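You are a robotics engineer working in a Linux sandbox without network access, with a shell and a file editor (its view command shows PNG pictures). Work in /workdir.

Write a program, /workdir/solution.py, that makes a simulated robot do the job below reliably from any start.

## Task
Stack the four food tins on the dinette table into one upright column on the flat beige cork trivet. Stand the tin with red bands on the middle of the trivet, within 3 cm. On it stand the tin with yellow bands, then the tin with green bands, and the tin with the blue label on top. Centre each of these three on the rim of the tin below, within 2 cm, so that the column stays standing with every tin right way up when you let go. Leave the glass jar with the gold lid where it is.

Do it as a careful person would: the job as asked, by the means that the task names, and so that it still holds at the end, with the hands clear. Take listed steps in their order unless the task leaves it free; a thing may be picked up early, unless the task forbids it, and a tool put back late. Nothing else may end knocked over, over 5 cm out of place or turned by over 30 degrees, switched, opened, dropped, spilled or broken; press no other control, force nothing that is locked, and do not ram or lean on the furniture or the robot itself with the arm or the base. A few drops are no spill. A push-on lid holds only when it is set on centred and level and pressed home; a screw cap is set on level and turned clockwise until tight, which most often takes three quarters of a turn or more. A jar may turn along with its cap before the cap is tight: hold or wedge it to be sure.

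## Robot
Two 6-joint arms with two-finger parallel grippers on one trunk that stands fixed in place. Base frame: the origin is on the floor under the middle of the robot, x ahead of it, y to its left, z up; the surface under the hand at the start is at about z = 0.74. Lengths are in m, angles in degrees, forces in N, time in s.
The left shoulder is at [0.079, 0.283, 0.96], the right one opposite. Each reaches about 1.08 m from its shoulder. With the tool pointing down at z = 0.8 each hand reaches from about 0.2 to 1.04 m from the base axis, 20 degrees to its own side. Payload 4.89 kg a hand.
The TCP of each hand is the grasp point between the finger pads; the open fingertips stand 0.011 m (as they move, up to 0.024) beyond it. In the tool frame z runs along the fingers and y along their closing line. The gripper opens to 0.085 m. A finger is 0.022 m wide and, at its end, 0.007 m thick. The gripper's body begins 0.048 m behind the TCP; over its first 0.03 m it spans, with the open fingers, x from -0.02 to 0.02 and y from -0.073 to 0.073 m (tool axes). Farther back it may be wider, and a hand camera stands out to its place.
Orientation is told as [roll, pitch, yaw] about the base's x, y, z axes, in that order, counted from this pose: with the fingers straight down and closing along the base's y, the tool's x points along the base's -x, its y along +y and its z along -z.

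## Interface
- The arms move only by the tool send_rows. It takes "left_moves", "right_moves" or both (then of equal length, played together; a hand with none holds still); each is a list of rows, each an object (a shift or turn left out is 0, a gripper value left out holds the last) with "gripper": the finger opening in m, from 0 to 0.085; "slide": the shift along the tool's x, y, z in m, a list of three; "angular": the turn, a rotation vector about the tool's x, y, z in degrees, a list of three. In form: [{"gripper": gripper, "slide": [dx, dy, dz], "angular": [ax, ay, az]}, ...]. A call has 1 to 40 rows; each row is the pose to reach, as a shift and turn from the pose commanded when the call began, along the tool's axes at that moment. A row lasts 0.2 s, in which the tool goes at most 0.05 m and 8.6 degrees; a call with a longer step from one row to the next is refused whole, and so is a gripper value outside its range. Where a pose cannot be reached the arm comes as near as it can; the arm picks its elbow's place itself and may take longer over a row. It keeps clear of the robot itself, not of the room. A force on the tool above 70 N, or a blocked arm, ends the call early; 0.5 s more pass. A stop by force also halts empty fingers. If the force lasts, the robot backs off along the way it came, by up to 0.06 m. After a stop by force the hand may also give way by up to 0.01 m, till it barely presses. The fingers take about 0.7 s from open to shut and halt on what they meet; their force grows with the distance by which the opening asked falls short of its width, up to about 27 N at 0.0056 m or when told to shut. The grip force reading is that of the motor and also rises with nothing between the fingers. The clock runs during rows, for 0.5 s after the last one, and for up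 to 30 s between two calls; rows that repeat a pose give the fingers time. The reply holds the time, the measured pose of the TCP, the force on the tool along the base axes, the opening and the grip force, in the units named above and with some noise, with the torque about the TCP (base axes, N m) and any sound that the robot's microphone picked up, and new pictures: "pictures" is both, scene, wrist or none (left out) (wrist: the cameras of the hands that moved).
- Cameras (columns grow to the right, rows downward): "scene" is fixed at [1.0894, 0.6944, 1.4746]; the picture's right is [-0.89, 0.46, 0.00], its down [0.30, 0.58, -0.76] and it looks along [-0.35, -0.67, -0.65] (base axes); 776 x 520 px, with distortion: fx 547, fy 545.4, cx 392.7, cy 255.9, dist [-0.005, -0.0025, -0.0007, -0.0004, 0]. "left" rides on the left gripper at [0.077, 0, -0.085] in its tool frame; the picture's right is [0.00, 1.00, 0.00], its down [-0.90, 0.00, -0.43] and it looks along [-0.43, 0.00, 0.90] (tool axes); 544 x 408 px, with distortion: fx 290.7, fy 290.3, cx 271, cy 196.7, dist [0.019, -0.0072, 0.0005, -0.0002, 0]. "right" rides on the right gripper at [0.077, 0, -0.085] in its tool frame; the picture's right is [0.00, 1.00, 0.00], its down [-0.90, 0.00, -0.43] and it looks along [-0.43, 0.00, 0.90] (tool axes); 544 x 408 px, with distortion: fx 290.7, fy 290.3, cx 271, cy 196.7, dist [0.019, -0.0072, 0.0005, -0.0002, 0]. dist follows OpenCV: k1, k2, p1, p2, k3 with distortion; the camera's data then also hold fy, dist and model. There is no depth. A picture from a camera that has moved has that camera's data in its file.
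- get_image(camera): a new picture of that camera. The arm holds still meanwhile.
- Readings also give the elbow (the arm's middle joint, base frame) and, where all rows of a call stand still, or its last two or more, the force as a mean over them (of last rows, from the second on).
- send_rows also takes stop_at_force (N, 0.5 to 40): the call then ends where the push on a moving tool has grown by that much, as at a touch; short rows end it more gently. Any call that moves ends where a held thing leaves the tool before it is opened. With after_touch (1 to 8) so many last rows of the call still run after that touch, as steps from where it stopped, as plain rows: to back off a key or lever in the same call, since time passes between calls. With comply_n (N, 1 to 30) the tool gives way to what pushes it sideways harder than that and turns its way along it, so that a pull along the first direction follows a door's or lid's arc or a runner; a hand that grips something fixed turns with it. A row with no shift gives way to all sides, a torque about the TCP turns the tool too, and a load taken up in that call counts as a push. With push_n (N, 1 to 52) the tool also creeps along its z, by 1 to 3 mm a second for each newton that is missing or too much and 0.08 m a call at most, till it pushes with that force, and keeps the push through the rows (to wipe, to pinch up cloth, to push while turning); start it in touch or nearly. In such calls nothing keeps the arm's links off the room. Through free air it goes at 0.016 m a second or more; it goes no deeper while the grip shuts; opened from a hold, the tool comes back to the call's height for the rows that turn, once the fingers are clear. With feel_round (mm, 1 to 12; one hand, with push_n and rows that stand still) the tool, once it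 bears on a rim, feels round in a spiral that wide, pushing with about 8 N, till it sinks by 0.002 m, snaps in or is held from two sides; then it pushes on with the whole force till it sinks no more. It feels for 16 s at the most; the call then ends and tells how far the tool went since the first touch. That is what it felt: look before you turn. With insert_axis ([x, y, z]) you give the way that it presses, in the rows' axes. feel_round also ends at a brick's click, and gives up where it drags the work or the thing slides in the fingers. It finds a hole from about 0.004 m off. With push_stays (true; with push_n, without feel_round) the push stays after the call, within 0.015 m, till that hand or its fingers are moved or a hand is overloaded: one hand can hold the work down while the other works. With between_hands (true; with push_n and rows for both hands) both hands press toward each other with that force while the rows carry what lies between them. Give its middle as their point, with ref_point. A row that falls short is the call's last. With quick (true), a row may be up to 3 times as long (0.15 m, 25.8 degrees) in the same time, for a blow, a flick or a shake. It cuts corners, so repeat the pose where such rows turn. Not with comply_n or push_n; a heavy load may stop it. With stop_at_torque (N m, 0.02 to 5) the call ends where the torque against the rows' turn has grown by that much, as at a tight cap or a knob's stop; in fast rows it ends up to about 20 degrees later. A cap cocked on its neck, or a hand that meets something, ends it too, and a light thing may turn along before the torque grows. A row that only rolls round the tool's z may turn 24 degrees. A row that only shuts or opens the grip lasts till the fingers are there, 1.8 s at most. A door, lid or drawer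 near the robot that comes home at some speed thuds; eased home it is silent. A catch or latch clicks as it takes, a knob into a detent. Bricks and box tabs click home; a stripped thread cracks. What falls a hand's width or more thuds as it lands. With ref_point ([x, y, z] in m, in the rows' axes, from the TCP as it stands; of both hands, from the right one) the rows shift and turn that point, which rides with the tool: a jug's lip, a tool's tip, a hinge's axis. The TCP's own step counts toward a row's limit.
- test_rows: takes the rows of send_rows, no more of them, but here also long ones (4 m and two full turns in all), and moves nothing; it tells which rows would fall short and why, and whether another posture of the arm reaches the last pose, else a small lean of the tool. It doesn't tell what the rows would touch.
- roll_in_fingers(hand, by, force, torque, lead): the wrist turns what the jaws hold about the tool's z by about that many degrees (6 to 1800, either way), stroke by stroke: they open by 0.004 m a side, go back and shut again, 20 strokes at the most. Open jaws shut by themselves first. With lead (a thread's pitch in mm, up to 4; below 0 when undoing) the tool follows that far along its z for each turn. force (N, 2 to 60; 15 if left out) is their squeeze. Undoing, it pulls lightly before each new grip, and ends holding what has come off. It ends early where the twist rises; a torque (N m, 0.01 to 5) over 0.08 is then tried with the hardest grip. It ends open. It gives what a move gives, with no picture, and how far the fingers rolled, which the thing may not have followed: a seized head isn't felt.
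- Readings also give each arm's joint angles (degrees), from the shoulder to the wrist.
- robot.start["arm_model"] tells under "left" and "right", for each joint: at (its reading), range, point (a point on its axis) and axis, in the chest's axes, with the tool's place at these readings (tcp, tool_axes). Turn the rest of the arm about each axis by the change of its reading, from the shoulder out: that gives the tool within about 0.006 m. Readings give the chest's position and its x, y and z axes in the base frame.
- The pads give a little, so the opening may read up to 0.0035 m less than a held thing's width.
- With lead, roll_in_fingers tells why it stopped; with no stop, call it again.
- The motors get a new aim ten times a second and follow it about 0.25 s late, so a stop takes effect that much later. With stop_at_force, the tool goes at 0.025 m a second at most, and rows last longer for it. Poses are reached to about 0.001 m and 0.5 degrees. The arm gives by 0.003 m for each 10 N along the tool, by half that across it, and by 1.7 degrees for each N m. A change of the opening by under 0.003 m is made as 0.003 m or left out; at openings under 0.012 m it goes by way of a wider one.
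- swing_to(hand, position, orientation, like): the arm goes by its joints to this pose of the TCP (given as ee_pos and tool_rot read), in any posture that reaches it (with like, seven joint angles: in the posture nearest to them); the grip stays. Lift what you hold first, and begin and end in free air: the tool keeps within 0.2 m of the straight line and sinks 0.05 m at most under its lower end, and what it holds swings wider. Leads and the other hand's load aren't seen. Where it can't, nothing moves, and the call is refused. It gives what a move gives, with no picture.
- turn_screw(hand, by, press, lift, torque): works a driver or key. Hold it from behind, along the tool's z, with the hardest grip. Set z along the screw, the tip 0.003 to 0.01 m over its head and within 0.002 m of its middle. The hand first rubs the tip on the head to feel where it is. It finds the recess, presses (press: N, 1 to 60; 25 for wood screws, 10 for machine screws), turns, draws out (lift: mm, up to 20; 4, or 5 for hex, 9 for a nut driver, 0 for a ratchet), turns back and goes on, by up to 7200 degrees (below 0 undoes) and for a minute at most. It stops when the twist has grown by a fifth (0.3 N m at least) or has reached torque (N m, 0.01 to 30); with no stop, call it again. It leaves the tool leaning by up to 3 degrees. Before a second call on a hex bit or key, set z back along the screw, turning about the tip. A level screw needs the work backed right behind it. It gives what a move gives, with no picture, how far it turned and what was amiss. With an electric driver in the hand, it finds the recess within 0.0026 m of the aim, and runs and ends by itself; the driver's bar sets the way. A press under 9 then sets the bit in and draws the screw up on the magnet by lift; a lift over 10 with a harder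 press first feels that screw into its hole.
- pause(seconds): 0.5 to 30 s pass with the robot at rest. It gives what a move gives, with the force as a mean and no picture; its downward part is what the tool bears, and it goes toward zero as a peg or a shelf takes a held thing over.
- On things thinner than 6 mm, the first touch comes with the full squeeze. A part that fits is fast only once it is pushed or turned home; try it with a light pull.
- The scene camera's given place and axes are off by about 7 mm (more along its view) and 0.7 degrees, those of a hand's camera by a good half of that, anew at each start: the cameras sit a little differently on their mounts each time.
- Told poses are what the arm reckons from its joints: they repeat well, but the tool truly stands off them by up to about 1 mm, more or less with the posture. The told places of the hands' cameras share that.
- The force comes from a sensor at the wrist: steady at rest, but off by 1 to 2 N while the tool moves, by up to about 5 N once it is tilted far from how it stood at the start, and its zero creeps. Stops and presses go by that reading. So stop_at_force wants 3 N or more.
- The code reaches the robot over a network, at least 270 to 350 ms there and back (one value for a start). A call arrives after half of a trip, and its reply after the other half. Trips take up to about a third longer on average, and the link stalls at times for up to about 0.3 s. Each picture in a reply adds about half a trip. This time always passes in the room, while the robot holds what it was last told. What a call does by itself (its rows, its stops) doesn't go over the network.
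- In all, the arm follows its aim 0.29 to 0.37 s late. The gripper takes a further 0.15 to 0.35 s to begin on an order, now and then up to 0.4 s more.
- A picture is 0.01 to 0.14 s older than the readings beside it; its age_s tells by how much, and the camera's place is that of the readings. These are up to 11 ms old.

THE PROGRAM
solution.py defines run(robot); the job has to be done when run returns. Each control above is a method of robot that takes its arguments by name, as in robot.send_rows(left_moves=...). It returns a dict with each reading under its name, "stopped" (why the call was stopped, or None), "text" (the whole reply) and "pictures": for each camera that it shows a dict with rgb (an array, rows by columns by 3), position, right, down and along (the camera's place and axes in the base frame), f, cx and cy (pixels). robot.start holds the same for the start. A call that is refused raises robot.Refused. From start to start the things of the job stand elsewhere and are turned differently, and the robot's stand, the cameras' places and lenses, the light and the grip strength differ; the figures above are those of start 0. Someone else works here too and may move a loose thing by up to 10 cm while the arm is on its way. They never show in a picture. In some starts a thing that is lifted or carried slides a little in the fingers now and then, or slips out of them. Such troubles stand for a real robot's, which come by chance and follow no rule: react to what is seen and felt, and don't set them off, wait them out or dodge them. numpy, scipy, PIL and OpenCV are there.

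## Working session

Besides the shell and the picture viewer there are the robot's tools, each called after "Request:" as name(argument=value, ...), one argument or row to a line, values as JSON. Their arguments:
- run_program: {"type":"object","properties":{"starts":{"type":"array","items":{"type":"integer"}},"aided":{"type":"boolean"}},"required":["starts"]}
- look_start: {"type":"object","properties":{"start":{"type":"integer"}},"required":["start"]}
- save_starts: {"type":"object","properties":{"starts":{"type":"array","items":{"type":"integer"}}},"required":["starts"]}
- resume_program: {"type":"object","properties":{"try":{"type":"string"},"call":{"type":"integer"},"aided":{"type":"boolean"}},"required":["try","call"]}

Start 0 reads:
t: 0.0
left_ee_pos: [0.6452, 0.3671, 1.0848]
left_tool_rot: [0.0, -0.1, 0.1]
left_contact_force: [0.0, 0.0, 0.0]
left_ft_torque: [0.0, 0.0, 0.0]
left_grip_width: 0.0853
left_grasp_force: 0.1
left_joint angles: [-8.0, 11.3, 0.0, 86.0, 97.4, 90.0, -8.0]
left_elbow: [0.1428, 0.425, 1.377]
right_ee_pos: [0.5521, -0.0951, 1.0856]
right_tool_rot: [0.2, 0.0, 0.1]
right_contact_force: [0.0, 0.0, 0.0]
right_ft_torque: [0.0, 0.0, 0.0]
right_grip_width: 0.0853
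right_grasp_force: 0.1
right_joint angles: [20.2, 11.5, 0.0, 85.6, 97.2, 89.8, 20.2]
right_elbow: [0.137, -0.384, 1.376]
chest position: [-0.0001, 0.0001, 0.96]
chest axes: [[1.0, 0.0004, 0.0], [-0.0004, 1.0, 0.0], [0.0, 0.0, 1.0]]
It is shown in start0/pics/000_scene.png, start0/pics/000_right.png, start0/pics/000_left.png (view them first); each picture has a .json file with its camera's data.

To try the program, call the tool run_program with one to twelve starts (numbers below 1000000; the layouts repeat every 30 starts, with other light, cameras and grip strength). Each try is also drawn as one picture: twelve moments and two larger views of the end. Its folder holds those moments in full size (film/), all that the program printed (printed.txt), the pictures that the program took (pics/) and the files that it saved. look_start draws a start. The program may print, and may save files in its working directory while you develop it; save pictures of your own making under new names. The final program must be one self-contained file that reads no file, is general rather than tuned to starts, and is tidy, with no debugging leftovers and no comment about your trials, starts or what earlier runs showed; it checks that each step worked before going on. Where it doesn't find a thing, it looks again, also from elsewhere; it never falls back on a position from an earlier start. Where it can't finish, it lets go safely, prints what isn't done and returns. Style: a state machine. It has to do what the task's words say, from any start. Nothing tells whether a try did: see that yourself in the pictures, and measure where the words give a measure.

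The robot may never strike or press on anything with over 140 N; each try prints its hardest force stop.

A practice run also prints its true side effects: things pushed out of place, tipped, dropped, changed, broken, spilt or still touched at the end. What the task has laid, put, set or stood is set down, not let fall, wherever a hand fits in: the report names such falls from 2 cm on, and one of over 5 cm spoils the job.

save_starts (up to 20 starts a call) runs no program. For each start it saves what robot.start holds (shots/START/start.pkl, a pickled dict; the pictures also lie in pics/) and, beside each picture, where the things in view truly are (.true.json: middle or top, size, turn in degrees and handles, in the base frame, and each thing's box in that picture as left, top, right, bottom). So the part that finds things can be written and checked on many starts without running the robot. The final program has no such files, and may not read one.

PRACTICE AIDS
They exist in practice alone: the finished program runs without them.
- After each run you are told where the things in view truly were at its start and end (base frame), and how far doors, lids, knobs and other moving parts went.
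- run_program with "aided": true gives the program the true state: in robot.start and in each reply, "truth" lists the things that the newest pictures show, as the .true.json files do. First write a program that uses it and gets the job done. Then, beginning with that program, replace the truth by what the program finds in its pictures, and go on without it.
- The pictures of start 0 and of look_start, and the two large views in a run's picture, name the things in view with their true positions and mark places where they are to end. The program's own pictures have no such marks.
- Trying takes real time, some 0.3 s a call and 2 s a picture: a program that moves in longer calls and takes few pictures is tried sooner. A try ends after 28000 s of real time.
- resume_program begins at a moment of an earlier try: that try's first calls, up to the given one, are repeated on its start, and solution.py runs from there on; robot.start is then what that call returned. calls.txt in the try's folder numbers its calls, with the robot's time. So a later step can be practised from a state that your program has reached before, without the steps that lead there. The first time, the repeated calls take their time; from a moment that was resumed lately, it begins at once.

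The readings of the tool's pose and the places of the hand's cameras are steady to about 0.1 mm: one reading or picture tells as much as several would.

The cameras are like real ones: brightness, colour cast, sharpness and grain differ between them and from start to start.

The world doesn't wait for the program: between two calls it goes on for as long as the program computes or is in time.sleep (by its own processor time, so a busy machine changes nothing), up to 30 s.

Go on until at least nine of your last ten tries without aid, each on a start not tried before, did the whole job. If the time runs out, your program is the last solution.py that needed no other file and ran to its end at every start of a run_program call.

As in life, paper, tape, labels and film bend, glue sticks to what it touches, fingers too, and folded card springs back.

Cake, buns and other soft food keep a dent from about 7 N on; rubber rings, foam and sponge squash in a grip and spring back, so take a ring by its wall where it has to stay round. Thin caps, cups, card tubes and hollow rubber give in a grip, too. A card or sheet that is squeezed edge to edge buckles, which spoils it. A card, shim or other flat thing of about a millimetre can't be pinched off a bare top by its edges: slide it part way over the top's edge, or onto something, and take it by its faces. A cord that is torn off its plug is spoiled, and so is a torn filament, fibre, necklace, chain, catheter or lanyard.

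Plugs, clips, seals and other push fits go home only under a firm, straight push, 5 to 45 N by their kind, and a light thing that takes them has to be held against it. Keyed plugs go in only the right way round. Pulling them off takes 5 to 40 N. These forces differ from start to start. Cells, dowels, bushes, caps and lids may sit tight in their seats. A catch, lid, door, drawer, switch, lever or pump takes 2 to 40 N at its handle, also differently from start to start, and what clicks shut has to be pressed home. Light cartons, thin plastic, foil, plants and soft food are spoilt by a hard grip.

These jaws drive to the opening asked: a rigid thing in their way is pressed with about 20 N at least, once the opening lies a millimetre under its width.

```bash
cd /workdir; ls -laR . | head -50; cat start0/pics/*.json; nproc; python3 -c "import cv2, scipy, numpy; print(cv2.__version__, scipy.__version__, numpy.__version__)"
```

```text
.:
total 16
drwxr-xr-x  4 agent agent 4096 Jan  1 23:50 .
drwxr-xr-x 22 root  root  4096 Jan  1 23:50 ..
drwxr-xr-x  2 agent agent 4096 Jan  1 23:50 pics
drwxr-xr-x  3 agent agent 4096 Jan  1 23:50 start0

./pics:
total 8
drwxr-xr-x 2 agent agent 4096 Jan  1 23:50 .
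drwxr-xr-x 4 agent agent 4096 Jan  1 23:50 ..

./start0:
total 12
drwxr-xr-x 3 agent agent 4096 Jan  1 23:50 .
drwxr-xr-x 4 agent agent 4096 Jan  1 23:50 ..
drwxr-xr-x 2 agent agent 4096 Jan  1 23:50 pics

./start0/pics:
total 1148
drwxr-xr-x 2 agent agent   4096 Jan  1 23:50 .
drwxr-xr-x 3 agent agent   4096 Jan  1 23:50 ..
-rw-r--r-- 1 agent agent    274 Jan  1  1970 000_left.json
-rw-r--r-- 1 agent agent 326580 Jan  1  1970 000_left.png
-rw-r--r-- 1 agent agent    273 Jan  1  1970 000_right.json
-rw-r--r-- 1 agent agent 307585 Jan  1  1970 000_right.png
-rw-r--r-- 1 agent agent    275 Jan  1  1970 000_scene.json
-rw-r--r-- 1 agent agent 515507 Jan  1  1970 000_scene.png
{"position": [0.5677, 0.3661, 1.1689], "right": [-0.0023, 1.0, -0.0008], "down": [0.9026, 0.0024, 0.4305], "along": [0.4305, 0.0003, -0.9026], "f": 290.7, "cx": 271.0, "cy": 196.7, "fy": 290.3, "dist": [0.019, -0.0072, 0.0005, -0.0002, 0], "model": "radial", "age_s": 0.034}{"position": [0.4751, -0.0944, 1.1708], "right": [-0.0018, 1.0, 0.0023], "down": [0.9029, 0.0006, 0.4298], "along": [0.4298, 0.0028, -0.9029], "f": 290.7, "cx": 271.0, "cy": 196.7, "fy": 290.3, "dist": [0.019, -0.0072, 0.0005, -0.0002, 0], "model": "radial", "age_s": 0.03}{"position": [1.0894, 0.6944, 1.4746], "right": [-0.8875, 0.4608, 0.0], "down": [0.301, 0.5798, -0.7572], "along": [-0.3489, -0.672, -0.6532], "f": 547.0, "cx": 392.7, "cy": 255.9, "fy": 545.4, "dist": [-0.005, -0.0025, -0.0007, -0.0004, 0], "model": "radial", "age_s": 0.06}2
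4.12.0 1.16.1 2.3.5
```

View /workdir/start0/pics/000_scene.png

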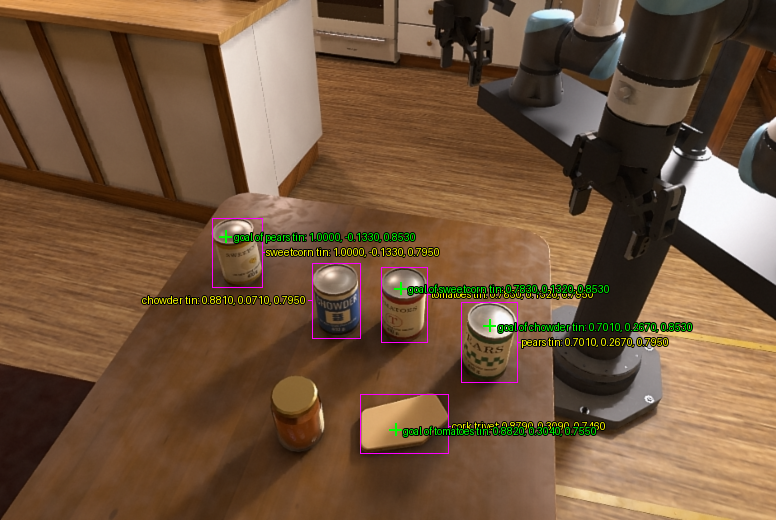

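View /workdir/start0/pics/000_right.png

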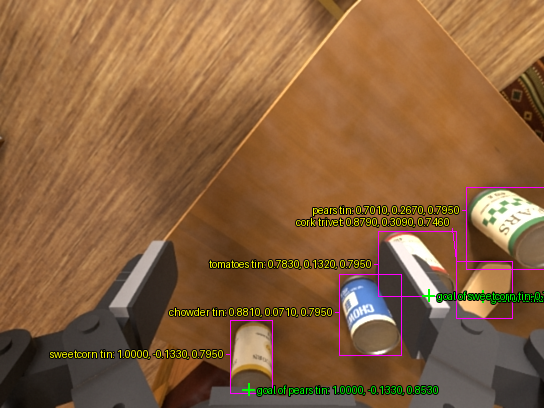

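View /workdir/start0/pics/000_left.png

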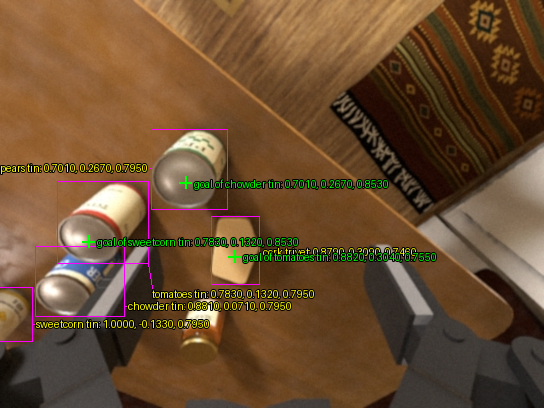

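Request:
save_starts(
  starts=[0,1,2,3,4,5,6,7,8,9,10,11,12,13,14,15,16,17,18,19],
)

```text
shots/0: start.pkl, pics/000_scene.true.json, pics/000_right.true.json, pics/000_left.true.json
shots/1: start.pkl, pics/000_scene.true.json, pics/000_right.true.json, pics/000_left.true.json
shots/2: start.pkl, pics/000_scene.true.json, pics/000_right.true.json, pics/000_left.true.json
shots/3: start.pkl, pics/000_scene.true.json, pics/000_right.true.json, pics/000_left.true.json
shots/4: start.pkl, pics/000_scene.true.json, pics/000_right.true.json, pics/000_left.true.json
shots/5: start.pkl, pics/000_scene.true.json, pics/000_right.true.json, pics/000_left.true.json
shots/6: start.pkl, pics/000_scene.true.json, pics/000_right.true.json, pics/000_left.true.json
shots/7: start.pkl, pics/000_scene.true.json, pics/000_right.true.json, pics/000_left.true.json
shots/8: start.pkl, pics/000_scene.true.json, pics/000_right.true.json, pics/000_left.true.json
shots/9: start.pkl, pics/000_scene.true.json, pics/000_right.true.json, pics/000_left.true.json
shots/10: start.pkl, pics/000_scene.true.json, pics/000_right.true.json, pics/000_left.true.json
shots/11: start.pkl, pics/000_scene.true.json, pics/000_right.true.json, pics/000_left.true.json
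shots/12: start.pkl, pics/000_scene.true.json, pics/000_right.true.json, pics/000_left.true.json
shots/13: start.pkl, pics/000_scene.true.json, pics/000_right.true.json, pics/000_left.true.json
shots/14: start.pkl, pics/000_scene.true.json, pics/000_right.true.json, pics/000_left.true.json
shots/15: start.pkl, pics/000_scene.true.json, pics/000_right.true.json, pics/000_left.true.json
shots/16: start.pkl, pics/000_scene.true.json, pics/000_right.true.json, pics/000_left.true.json
shots/17: start.pkl, pics/000_scene.true.json, pics/000_right.true.json, pics/000_left.true.json
shots/18: start.pkl, pics/000_scene.true.json, pics/000_right.true.json, pics/000_left.true.json
shots/19: start.pkl, pics/000_scene.true.json, pics/000_right.true.json, pics/000_left.true.json
```

```bash
cd /workdir; ls -R shots/0; cat shots/0/pics/000_scene.true.json; echo; cat shots/1/pics/000_scene.true.json; python3 -c "
import pickle
d=pickle.load(open('shots/0/start.pkl','rb'))
for k,v in d.items():
    if k=='pictures':
        for c,p in v.items(): print(c,{a:(b if a!='rgb' else b.shape) for a,b in p.items()})
    else: print(k,':',v)
"
```

```text
shots/0:
pics
start.pkl

shots/0/pics:
000_left.json
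000_left.png
000_left.true.json
000_right.json
000_right.png
000_right.true.json
000_scene.json
000_scene.png
000_scene.true.json
{"time_s": 0.0, "things": [{"name": "tomatoes tin", "centre": [0.783, 0.132, 0.795], "size": [0.074, 0.07, 0.11], "yaw": -146.0, "tilt": 0, "foot_top_z": [0.74, 0.85], "box": [381, 267, 427, 342]}, {"name": "cork trivet", "centre": [0.879, 0.309, 0.746], "size": [0.141, 0.079, 0.012], "yaw": 171.0, "tilt": 0, "foot_top_z": [0.74, 0.752], "box": [360, 394, 448, 453]}, {"name": "sweetcorn tin", "centre": [1.0, -0.133, 0.795], "size": [0.074, 0.07, 0.11], "yaw": -67.0, "tilt": 0, "foot_top_z": [0.74, 0.85], "box": [212, 218, 262, 287]}, {"name": "pears tin", "centre": [0.701, 0.267, 0.795], "size": [0.074, 0.07, 0.11], "yaw": 25.0, "tilt": 0, "foot_top_z": [0.74, 0.85], "box": [461, 302, 517, 382]}, {"name": "chowder tin", "centre": [0.881, 0.071, 0.795], "size": [0.074, 0.07, 0.11], "yaw": -112.0, "tilt": 0, "foot_top_z": [0.74, 0.85], "box": [312, 263, 360, 338]}]}
{"time_s": 0.0, "things": [{"name": "tomatoes tin", "centre": [0.561, 0.059, 0.795], "size": [0.074, 0.07, 0.11], "yaw": 176.0, "tilt": 0, "foot_top_z": [0.74, 0.85], "box": [374, 226, 413, 288]}, {"name": "cork trivet", "centre": [0.886, 0.003, 0.746], "size": [0.141, 0.079, 0.012], "yaw": 133.0, "tilt": 0, "foot_top_z": [0.74, 0.752], "box": [230, 350, 308, 391]}, {"name": "sweetcorn tin", "centre": [0.708, -0.001, 0.795], "size": [0.074, 0.07, 0.11], "yaw": 53.0, "tilt": 0, "foot_top_z": [0.74, 0.85], "box": [303, 259, 347, 323]}, {"name": "pears tin", "centre": [0.779, 0.135, 0.795], "size": [0.074, 0.07, 0.11], "yaw": 141.0, "tilt": 0, "foot_top_z": [0.74, 0.85], "box": [336, 318, 381, 385]}, {"name": "chowder tin", "centre": [0.95, 0.187, 0.795], "size": [0.074, 0.07, 0.11], "yaw":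 -48.0, "tilt": 0, "foot_top_z": [0.74, 0.85], "box": [292, 411, 348, 483]}]}stopped : None
text : t: 0.0
left_ee_pos: [0.6452, 0.3671, 1.0848]
left_tool_rot: [0.0, -0.1, 0.1]
left_contact_force: [0.0, 0.0, 0.0]
left_ft_torque: [0.0, 0.0, 0.0]
left_grip_width: 0.0853
left_grasp_force: 0.1
left_joint angles: [-8.0, 11.3, 0.0, 86.0, 97.4, 90.0, -8.0]
left_elbow: [0.1428, 0.425, 1.377]
right_ee_pos: [0.5521, -0.0951, 1.0856]
right_tool_rot: [0.2, 0.0, 0.1]
right_contact_force: [0.0, 0.0, 0.0]
right_ft_torque: [0.0, 0.0, 0.0]
right_grip_width: 0.0853
right_grasp_force: 0.1
right_joint angles: [20.2, 11.5, 0.0, 85.6, 97.2, 89.8, 20.2]
right_elbow: [0.137, -0.384, 1.376]
chest position: [-0.0001, 0.0001, 0.96]
chest axes: [[1.0, 0.0004, 0.0], [-0.0004, 1.0, 0.0], [0.0, 0.0, 1.0]]
t : 0.0
left_ee_pos : [0.6452, 0.3671, 1.0848]
left_tool_rot : [0.0, -0.1, 0.1]
left_contact_force : [0.0, 0.0, 0.0]
left_ft_torque : [0.0, 0.0, 0.0]
left_grip_width : 0.0853
left_grasp_force : 0.1
left_joint angles : [-8.0, 11.3, 0.0, 86.0, 97.4, 90.0, -8.0]
left_elbow : [0.1428, 0.425, 1.377]
right_ee_pos : [0.5521, -0.0951, 1.0856]
right_tool_rot : [0.2, 0.0, 0.1]
right_contact_force : [0.0, 0.0, 0.0]
right_ft_torque : [0.0, 0.0, 0.0]
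right_grip_width : 0.0853
right_grasp_force : 0.1
right_joint angles : [20.2, 11.5, 0.0, 85.6, 97.2, 89.8, 20.2]
right_elbow : [0.137, -0.384, 1.376]
chest position : [-0.0001, 0.0001, 0.96]
chest axes : [[1.0, 0.0004, 0.0], [-0.0004, 1.0, 0.0], [0.0, 0.0, 1.0]]
scene {'position': array([1.0894, 0.6944, 1.4746]), 'right': array([-0.8875,  0.4608,  0.    ]), 'down': array([ 0.301 ,  0.5798, -0.7572]), 'along': array([-0.3489, -0.672 , -0.6532]), 'f': 547.0, 'cx': 392.7, 'cy': 255.9, 'fy': 545.4, 'dist': array([-0.005 , -0.0025, -0.0007, -0.0004,  0.    ]), 'model': 'radial', 'age_s': 0.06, 'rgb': (520, 776, 3)}
right {'position': array([ 0.4751, -0.0944,  1.1708]), 'right': array([-0.0018,  1.    ,  0.0023]), 'down': array([9.029e-01, 6.000e-04, 4.298e-01]), 'along': array([ 0.4298,  0.0028, -0.9029]), 'f': 290.7, 'cx': 271.0, 'cy': 196.7, 'fy': 290.3, 'dist': array([ 0.019 , -0.0072,  0.0005, -0.0002,  0.    ]), 'model': 'radial', 'age_s': 0.03, 'rgb': (408, 544, 3)}
left {'position': array([0.5677, 0.3661, 1.1689]), 'right': array([-2.3e-03,  1.0e+00, -8.0e-04]), 'down': array([0.9026, 0.0024, 0.4305]), 'along': array([ 4.305e-01,  3.000e-04, -9.026e-01]), 'f': 290.7, 'cx': 271.0, 'cy': 196.7, 'fy': 290.3, 'dist': array([ 0.019 , -0.0072,  0.0005, -0.0002,  0.    ]), 'model': 'radial', 'age_s': 0.034, 'rgb': (408, 544, 3)}
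arm_model : {'left': {'at': [-8.01, 11.29, 0.0, 86.04, 97.38, 89.99, -7.97], 'range': [[-170.0, 170.0], [-95.0, 112.0], [0.0, 0.0], [2.0, 164.0], [-66.0, 273.0], [-170.0, 170.0], [-175.0, 175.0]], 'point': [[0.06, 0.42, 0.0], [0.0792, 0.2833, 0.0], [0.0792, 0.2833, 0.0], [0.1434, 0.4247, 0.4168], [0.5284, 0.4788, 0.3668], [0.5461, 0.3531, 0.3668], [0.6452, 0.367, 0.2669]], 'axis': [[0.0, 0.0, -1.0], [-0.1393, 0.9902, 0.0], [0.0, 0.0, 0.0], [-0.1393, 0.9902, 0.0], [0.1393, -0.9902, 0.0], [0.9902, 0.1393, 0.0009], [-0.0009, 0.0001, 1.0]], 'slides': [False, False, False, False, False, False, False], 'tcp': [0.6453, 0.367, 0.1248], 'tool_axes': [[-1.0, -0.0007, -0.0009], [-0.0007, 1.0, -0.0001], [0.0009, -0.0001, -1.0]]}, 'right': {'at': [20.21, 11.51, 0.0, 85.64, 97.21, 89.84, 20.17], 'range': [[-170.0, 170.0], [-95.0, 112.0], [0.0, 0.0], [2.0, 164.0], [-66.0, 273.0], [-170.0, 170.0], [-175.0, 175.0]], 'point': [[0.06, -0.42, 0.0], [0.0123, -0.2905, 0.0], [0.0123, -0.2905, 0.0], [0.1372, -0.3841, 0.4164], [0.5022, -0.2498, 0.3676], [0.4584, -0.1306, 0.3676], [0.5522, -0.0958, 0.2677]], 'axis': [[0.0, 0.0, 1.0], [-0.3454, 0.9385, 0.0], [0.0, 0.0, 0.0], [-0.3454, 0.9385, 0.0], [0.3454, -0.9385, 0.0], [-0.9385, -0.3454, -0.0009], [-0.0001, 0.0029, -1.0]], 'slides': [False, False, False, False, False, False, False], 'tcp': [0.5522, -0.0954, 0.1257], 'tool_axes': [[-1.0, -0.0006, 0.0001], [-0.0006, 1.0, 0.0029], [-0.0001, 0.0029, -1.0]]}}
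```

Request:
save_starts(
  starts=[20,21,22,23,24,25,26,27,28,29,30,31,32,33,34,35,36,37,38,39],
)

```text
shots/20: start.pkl, pics/000_scene.true.json, pics/000_right.true.json, pics/000_left.true.json
shots/21: start.pkl, pics/000_scene.true.json, pics/000_right.true.json, pics/000_left.true.json
shots/22: start.pkl, pics/000_scene.true.json, pics/000_right.true.json, pics/000_left.true.json
shots/23: start.pkl, pics/000_scene.true.json, pics/000_right.true.json, pics/000_left.true.json
shots/24: start.pkl, pics/000_scene.true.json, pics/000_right.true.json, pics/000_left.true.json
shots/25: start.pkl, pics/000_scene.true.json, pics/000_right.true.json, pics/000_left.true.json
shots/26: start.pkl, pics/000_scene.true.json, pics/000_right.true.json, pics/000_left.true.json
shots/27: start.pkl, pics/000_scene.true.json, pics/000_right.true.json, pics/000_left.true.json
shots/28: start.pkl, pics/000_scene.true.json, pics/000_right.true.json, pics/000_left.true.json
shots/29: start.pkl, pics/000_scene.true.json, pics/000_right.true.json, pics/000_left.true.json
shots/30: start.pkl, pics/000_scene.true.json, pics/000_right.true.json, pics/000_left.true.json
shots/31: start.pkl, pics/000_scene.true.json, pics/000_right.true.json, pics/000_left.true.json
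shots/32: start.pkl, pics/000_scene.true.json, pics/000_right.true.json, pics/000_left.true.json
shots/33: start.pkl, pics/000_scene.true.json, pics/000_right.true.json, pics/000_left.true.json
shots/34: start.pkl, pics/000_scene.true.json, pics/000_right.true.json, pics/000_left.true.json
shots/35: start.pkl, pics/000_scene.true.json, pics/000_right.true.json, pics/000_left.true.json
shots/36: start.pkl, pics/000_scene.true.json, pics/000_right.true.json, pics/000_left.true.json
shots/37: start.pkl, pics/000_scene.true.json, pics/000_right.true.json, pics/000_left.true.json
shots/38: start.pkl, pics/000_scene.true.json, pics/000_right.true.json, pics/000_left.true.json
shots/39: start.pkl, pics/000_scene.true.json, pics/000_right.true.json, pics/000_left.true.json
```

```bash
cd /workdir; mkdir -p dev; cat > dev/mont.py <<'E'
import pickle,cv2,numpy as np,sys,json
def mont(ims,cols,scale=1):
    ims=[cv2.resize(i,None,fx=scale,fy=scale,interpolation=cv2.INTER_AREA) for i in ims]
    while len(ims)%cols: ims.append(np.zeros_like(ims[0]))
    return np.vstack([np.hstack(ims[i:i+cols]) for i in range(0,len(ims),cols)])
if __name__=='__main__':
    for k in range(0,30,6):
        ims=[]
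        for s in range(k,k+6):
            d=pickle.load(open(f'shots/{s}/start.pkl','rb'))
            im=d['pictures']['scene']['rgb'][:,:,::-1].copy()
            cv2.putText(im,str(s),(10,30),0,1,(0,255,0),2)
            ims.append(im)
        cv2.imwrite(f'dev/m{k}.png',mont(ims,2,1))
E
python3 dev/mont.py
python3 - <<'E'
import json,pickle,numpy as np
for s in range(40):
    T={}
    for c in ['scene','left','right']:
        for t in json.load(open(f'shots/{s}/pics/000_{c}.true.json'))['things']: 
            T.setdefault(t['name'],(t,c))
    d=pickle.load(open(f'shots/{s}/start.pkl','rb'))
    print(s,' '.join(f"{n[:4]}({t['centre'][0]:.2f},{t['centre'][1]:.2f},{t['foot_top_z'][0]:.3f}){'' if c=='scene' else '*'}" for n,(t,c) in sorted(T.items())), d['left_ee_pos'],d['right_ee_pos'],d['pictures']['scene']['position'], set(tuple(t['size']) for t,c in T.values()))
E
```

```text
0 chow(0.88,0.07,0.740) cork(0.88,0.31,0.740) pear(0.70,0.27,0.740) swee(1.00,-0.13,0.740) toma(0.78,0.13,0.740) [0.6452, 0.3671, 1.0848] [0.5521, -0.0951, 1.0856] [1.0894 0.6944 1.4746] {(0.074, 0.07, 0.11), (0.141, 0.079, 0.012)}
1 chow(0.95,0.19,0.740) cork(0.89,0.00,0.740) pear(0.78,0.14,0.740) swee(0.71,-0.00,0.740) toma(0.56,0.06,0.740) [0.5576, 0.3512, 1.1402] [0.5447, -0.1318, 1.159] [1.1246 0.4488 1.5973] {(0.074, 0.07, 0.11), (0.141, 0.079, 0.012)}
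2 chow(0.88,0.01,0.740) cork(0.73,-0.01,0.740) pear(0.59,0.16,0.740) swee(0.74,-0.19,0.740) toma(0.47,0.06,0.740) [0.509, 0.2346, 1.1465] [0.5826, -0.2066, 1.0905] [ 1.018  -0.3318  1.6333] {(0.074, 0.07, 0.11), (0.141, 0.079, 0.012)}
3 chow(1.03,0.04,0.740) cork(0.80,-0.02,0.740) pear(0.74,0.38,0.740) swee(0.93,-0.09,0.740) toma(0.52,0.16,0.740) [0.6147, 0.4435, 1.0958] [0.5502, -0.1083, 1.1029] [ 0.8571 -0.479   1.6552] {(0.074, 0.07, 0.11), (0.141, 0.079, 0.012)}
4 chow(0.99,-0.01,0.740) cork(0.81,-0.15,0.740) pear(0.75,0.35,0.740) swee(0.86,0.04,0.740) toma(0.73,0.12,0.740) [0.5026, 0.2481, 1.0704] [0.5409, -0.1469, 1.1058] [ 1.177  -0.1249  1.6136] {(0.074, 0.07, 0.11), (0.141, 0.079, 0.012)}
5 chow(1.02,-0.00,0.740) cork(0.63,-0.00,0.740) marm(0.83,0.23,0.740) pear(0.73,0.12,0.740) swee(0.89,-0.16,0.740) toma(0.55,0.18,0.740) [0.6368, 0.3735, 1.074] [0.5182, -0.2135, 1.1454] [ 1.1585 -0.5022  1.4665] {(0.074, 0.07, 0.11), (0.07, 0.067, 0.1), (0.141, 0.079, 0.012)}
6 chow(0.95,0.01,0.740) cork(0.66,0.05,0.740) marm(0.87,0.26,0.740) pear(0.77,0.33,0.740) swee(0.73,-0.16,0.740) toma(0.64,0.27,0.740) [0.6036, 0.3421, 1.1304] [0.5406, -0.1478, 1.08] [ 1.1266 -0.1728  1.606 ] {(0.074, 0.07, 0.11), (0.07, 0.067, 0.1), (0.141, 0.079, 0.012)}
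7 chow(0.93,-0.05,0.740) cork(0.54,0.03,0.740) marm(0.86,0.10,0.740) pear(0.72,0.16,0.740) swee(0.94,-0.27,0.740) toma(0.63,-0.10,0.740) [0.5917, 0.1684, 1.1203] [0.5857, -0.3517, 1.1573] [ 1.2524 -0.5256  1.412 ] {(0.074, 0.07, 0.11), (0.07, 0.067, 0.1), (0.141, 0.079, 0.012)}
8 chow(0.87,-0.08,0.740) cork(0.59,0.00,0.740) marm(0.87,0.10,0.740) pear(0.76,0.06,0.740) swee(0.97,-0.28,0.740) toma(0.64,-0.15,0.740) [0.538, 0.1574, 1.0814] [0.6275, -0.3041, 1.121] [ 0.9878 -0.7278  1.4467] {(0.074, 0.07, 0.11), (0.07, 0.067, 0.1), (0.141, 0.079, 0.012)}
9 chow(0.86,-0.29,0.740) cork(0.71,-0.23,0.740) pear(0.62,0.04,0.740) swee(0.81,-0.39,0.740) toma(0.49,-0.06,0.740) [0.468, 0.0742, 1.148] [0.5475, -0.3791, 1.1389] [1.0174 0.4068 1.4874] {(0.074, 0.07, 0.11), (0.141, 0.079, 0.012)}
10 chow(0.85,0.16,0.740) cork(0.58,0.09,0.740) marm(0.79,0.27,0.740) pear(0.66,0.32,0.740) swee(0.77,-0.06,0.740) toma(0.43,0.13,0.740) [0.5279, 0.4091, 1.1246] [0.55, -0.107, 1.0902] [1.2946 0.0517 1.4796] {(0.074, 0.07, 0.11), (0.07, 0.067, 0.1), (0.141, 0.079, 0.012)}
11 chow(0.96,-0.03,0.740) cork(0.57,-0.10,0.740) pear(0.67,0.23,0.740) swee(0.76,-0.12,0.740) toma(0.66,0.04,0.740) [0.5194, 0.2115, 1.1682] [0.579, -0.2647, 1.1231] [1.0069 0.5735 1.4785] {(0.074, 0.07, 0.11), (0.141, 0.079, 0.012)}
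12 chow(0.98,0.10,0.740) cork(0.84,0.01,0.740) pear(0.64,0.21,0.740) swee(1.00,-0.17,0.740) toma(0.57,-0.06,0.740) [0.5283, 0.1872, 1.1545] [0.5215, -0.2062, 1.0682] [0.9446 0.502  1.6249] {(0.074, 0.07, 0.11), (0.141, 0.079, 0.012)}
13 chow(0.98,0.07,0.740) cork(0.72,-0.11,0.740) marm(0.84,0.14,0.740) pear(0.64,0.25,0.740) swee(0.88,-0.17,0.740) toma(0.61,0.03,0.740) [0.5567, 0.2754, 1.0962] [0.5492, -0.2619, 1.1306] [ 1.1809 -0.1926  1.5858] {(0.074, 0.07, 0.11), (0.07, 0.067, 0.1), (0.141, 0.079, 0.012)}
14 chow(1.06,-0.05,0.740) cork(0.69,-0.04,0.740) pear(0.75,0.22,0.740) swee(0.77,-0.15,0.740) toma(0.62,0.19,0.740) [0.4976, 0.2573, 1.1708] [0.5418, -0.1438, 1.1158] [1.1417 0.6178 1.4445] {(0.074, 0.07, 0.11), (0.141, 0.079, 0.012)}
15 chow(0.77,-0.04,0.740) cork(0.67,-0.14,0.740) marm(0.86,0.09,0.740) pear(0.67,0.08,0.740) swee(0.79,-0.22,0.740) toma(0.46,0.06,0.740) [0.5704, 0.1958, 1.1099] [0.6176, -0.3621, 1.1106] [ 1.1831 -0.6638  1.7943] {(0.074, 0.07, 0.11), (0.07, 0.067, 0.1), (0.141, 0.079, 0.012)}
16 chow(1.08,-0.13,0.740) cork(0.95,0.05,0.740) pear(0.80,0.16,0.740) swee(0.97,-0.25,0.740) toma(0.71,-0.11,0.740) [0.5372, 0.1601, 1.1746] [0.5122, -0.2275, 1.0891] [ 0.837  -0.5941  1.6262] {(0.074, 0.07, 0.11), (0.141, 0.079, 0.012)}
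17 chow(0.93,-0.01,0.740) cork(0.72,-0.02,0.740) marm(0.84,0.14,0.740) pear(0.80,0.06,0.740) swee(0.77,-0.15,0.740) toma(0.61,-0.09,0.740) [0.5898, 0.2222, 1.0756] [0.6313, -0.3093, 1.1002] [1.1455 0.0915 1.5936] {(0.074, 0.07, 0.11), (0.07, 0.067, 0.1), (0.141, 0.079, 0.012)}
18 chow(0.89,0.09,0.740) cork(0.76,-0.12,0.740) pear(0.74,0.18,0.740) swee(0.95,-0.16,0.740) toma(0.53,0.06,0.740) [0.629, 0.3488, 1.1408] [0.5559, -0.2202, 1.1447] [ 1.1044 -0.4599  1.6161] {(0.074, 0.07, 0.11), (0.141, 0.079, 0.012)}
19 chow(1.04,-0.03,0.740) cork(0.64,-0.08,0.740) pear(0.78,0.18,0.740) swee(0.76,-0.17,0.740) toma(0.55,0.03,0.740) [0.4962, 0.2609, 1.0801] [0.6134, -0.2849, 1.1099] [0.8926 0.482  1.6786] {(0.074, 0.07, 0.11), (0.141, 0.079, 0.012)}
20 chow(0.93,-0.08,0.740) cork(0.70,-0.14,0.740) pear(0.65,0.05,0.740) swee(0.80,-0.28,0.740) toma(0.51,-0.07,0.740) [0.54, 0.1484, 1.1121] [0.5385, -0.3312, 1.1393] [0.7496 0.4465 1.6328] {(0.074, 0.07, 0.11), (0.141, 0.079, 0.012)}
21 chow(0.98,-0.01,0.740) cork(0.77,-0.17,0.740) pear(0.87,0.08,0.740) swee(0.87,-0.30,0.740) toma(0.68,0.13,0.740) [0.5324, 0.1771, 1.1686] [0.5246, -0.1987, 1.1384] [1.1603 0.5209 1.3913] {(0.074, 0.07, 0.11), (0.141, 0.079, 0.012)}
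22 chow(0.95,-0.11,0.740) cork(0.63,-0.14,0.740) marm(0.82,0.05,0.740) pear(0.68,0.08,0.740) swee(0.83,-0.34,0.740) toma(0.52,-0.03,0.740) [0.583, 0.1249, 1.1198] [0.6711, -0.3805, 1.077] [0.9361 0.485  1.5897] {(0.074, 0.07, 0.11), (0.07, 0.067, 0.1), (0.141, 0.079, 0.012)}
23 chow(0.81,-0.09,0.740) cork(0.62,-0.15,0.740) marm(0.75,0.05,0.740) pear(0.55,0.03,0.740) swee(0.71,-0.23,0.740) toma(0.37,-0.02,0.740) [0.5465, 0.1219, 1.0804] [0.5101, -0.3373, 1.146] [1.0728 0.0556 1.6136] {(0.074, 0.07, 0.11), (0.07, 0.067, 0.1), (0.141, 0.079, 0.012)}
24 chow(1.06,0.14,0.740) cork(0.67,-0.04,0.740) pear(0.84,0.15,0.740) swee(0.97,-0.12,0.740) toma(0.60,0.14,0.740) [0.5247, 0.3345, 1.1314] [0.5131, -0.2253, 1.1004] [ 1.3627 -0.3491  1.3855] {(0.074, 0.07, 0.11), (0.141, 0.079, 0.012)}
25 chow(0.98,-0.21,0.740) cork(0.85,-0.16,0.740) pear(0.77,0.16,0.740) swee(0.71,-0.23,0.740) toma(0.58,0.01,0.740) [0.5436, 0.1362, 1.1337] [0.5553, -0.2421, 1.106] [1.207  0.4814 1.3914] {(0.074, 0.07, 0.11), (0.141, 0.079, 0.012)}
26 chow(0.98,0.08,0.740) cork(0.78,-0.02,0.740) marm(0.87,0.19,0.740) pear(0.76,0.29,0.740) swee(0.88,-0.20,0.740) toma(0.54,0.14,0.740) [0.6198, 0.3492, 1.0868] [0.5193, -0.2109, 1.1577] [ 0.9909 -0.6126  1.4893] {(0.074, 0.07, 0.11), (0.07, 0.067, 0.1), (0.141, 0.079, 0.012)}
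27 chow(1.07,0.10,0.740) cork(0.61,0.10,0.740) pear(0.80,0.24,0.740) swee(0.89,-0.06,0.740) toma(0.71,-0.01,0.740) [0.6268, 0.2866, 1.139] [0.5358, -0.1633, 1.1026] [ 1.1581 -0.5124  1.4378] {(0.074, 0.07, 0.11), (0.141, 0.079, 0.012)}
28 chow(0.91,0.03,0.740) cork(0.98,-0.08,0.740) pear(0.67,0.12,0.740) swee(0.89,-0.22,0.740) toma(0.67,-0.05,0.740) [0.5404, 0.1489, 1.0856] [0.502, -0.2485, 1.0917] [ 0.8535 -0.5462  1.7037] {(0.074, 0.07, 0.11), (0.141, 0.079, 0.012)}
29 chow(0.95,0.12,0.740) cork(0.77,0.18,0.740) pear(0.73,0.32,0.740) swee(0.91,-0.03,0.740) toma(0.58,0.21,0.740) [0.5861, 0.3526, 1.1383] [0.5422, -0.1411, 1.082] [ 1.2282 -0.1778  1.5255] {(0.074, 0.07, 0.11), (0.141, 0.079, 0.012)}
30 chow(0.88,0.07,0.740) cork(0.88,0.31,0.740) pear(0.70,0.27,0.740) swee(1.00,-0.13,0.740) toma(0.78,0.13,0.740) [0.5634, 0.3816, 1.076] [0.5428, -0.1398, 1.0716] [1.1796 0.326  1.6328] {(0.074, 0.07, 0.11), (0.141, 0.079, 0.012)}
31 chow(0.95,0.19,0.740) cork(0.89,0.00,0.740) pear(0.78,0.14,0.740) swee(0.71,-0.00,0.740) toma(0.56,0.06,0.740) [0.482, 0.2862, 1.1721] [0.5406, -0.1475, 1.1461] [ 1.153  -0.3696  1.5018] {(0.074, 0.07, 0.11), (0.141, 0.079, 0.012)}
32 chow(0.88,0.01,0.740) cork(0.73,-0.01,0.740) pear(0.59,0.16,0.740) swee(0.74,-0.19,0.740) toma(0.47,0.06,0.740) [0.5064, 0.2399, 1.121] [0.5136, -0.2237, 1.0839] [ 1.0064 -0.5569  1.4612] {(0.074, 0.07, 0.11), (0.141, 0.079, 0.012)}
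33 chow(1.03,0.04,0.740) cork(0.80,-0.02,0.740) marm(0.90,0.20,0.740) pear(0.74,0.38,0.740) swee(0.93,-0.09,0.740) toma(0.52,0.16,0.740) [0.6206, 0.3136, 1.0983] [0.5335, -0.1724, 1.1472] [ 1.3195 -0.159   1.566 ] {(0.074, 0.07, 0.11), (0.07, 0.067, 0.1), (0.141, 0.079, 0.012)}
34 chow(0.99,-0.01,0.740) cork(0.81,-0.15,0.740) pear(0.75,0.35,0.740) swee(0.86,0.04,0.740) toma(0.73,0.12,0.740) [0.5459, 0.3385, 1.0903] [0.5319, -0.1768, 1.1043] [ 1.2939 -0.1141  1.5159] {(0.074, 0.07, 0.11), (0.141, 0.079, 0.012)}
35 chow(1.02,-0.00,0.740) cork(0.63,-0.00,0.740) pear(0.73,0.12,0.740) swee(0.89,-0.16,0.740) toma(0.55,0.18,0.740) [0.522, 0.2032, 1.1265] [0.5411, -0.1439, 1.1097] [1.0689 0.6547 1.4567] {(0.074, 0.07, 0.11), (0.141, 0.079, 0.012)}
36 chow(0.95,0.01,0.740) cork(0.66,0.05,0.740) marm(0.87,0.26,0.740) pear(0.77,0.33,0.740) swee(0.73,-0.16,0.740) toma(0.64,0.27,0.740) [0.5843, 0.3935, 1.1085] [0.5357, -0.1648, 1.1473] [ 0.8969 -0.5521  1.4607] {(0.074, 0.07, 0.11), (0.07, 0.067, 0.1), (0.141, 0.079, 0.012)}
37 chow(0.93,-0.05,0.740) cork(0.54,0.03,0.740) marm(0.86,0.10,0.740) pear(0.72,0.16,0.740) swee(0.94,-0.27,0.740) toma(0.63,-0.10,0.740) [0.5431, 0.1392, 1.077] [0.4839, -0.2826, 1.1453] [ 1.0324 -0.6072  1.5314] {(0.074, 0.07, 0.11), (0.07, 0.067, 0.1), (0.141, 0.079, 0.012)}
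38 chow(0.87,-0.08,0.740) cork(0.59,0.00,0.740) marm(0.87,0.10,0.740) pear(0.76,0.06,0.740) swee(0.97,-0.28,0.740) toma(0.64,-0.15,0.740) [0.5493, 0.1123, 1.0901] [0.5318, -0.2885, 1.107] [ 1.2441 -0.0028  1.5757] {(0.074, 0.07, 0.11), (0.07, 0.067, 0.1), (0.141, 0.079, 0.012)}
39 chow(0.86,-0.29,0.740) cork(0.72,-0.23,0.740) marm(0.83,-0.01,0.740) pear(0.62,0.04,0.740) swee(0.81,-0.39,0.740) toma(0.49,-0.06,0.740) [0.5932, 0.1582, 1.0847] [0.507, -0.3158, 1.1619] [ 0.9468 -0.7983  1.4401] {(0.074, 0.07, 0.11), (0.07, 0.067, 0.1), (0.141, 0.079, 0.012)}
```

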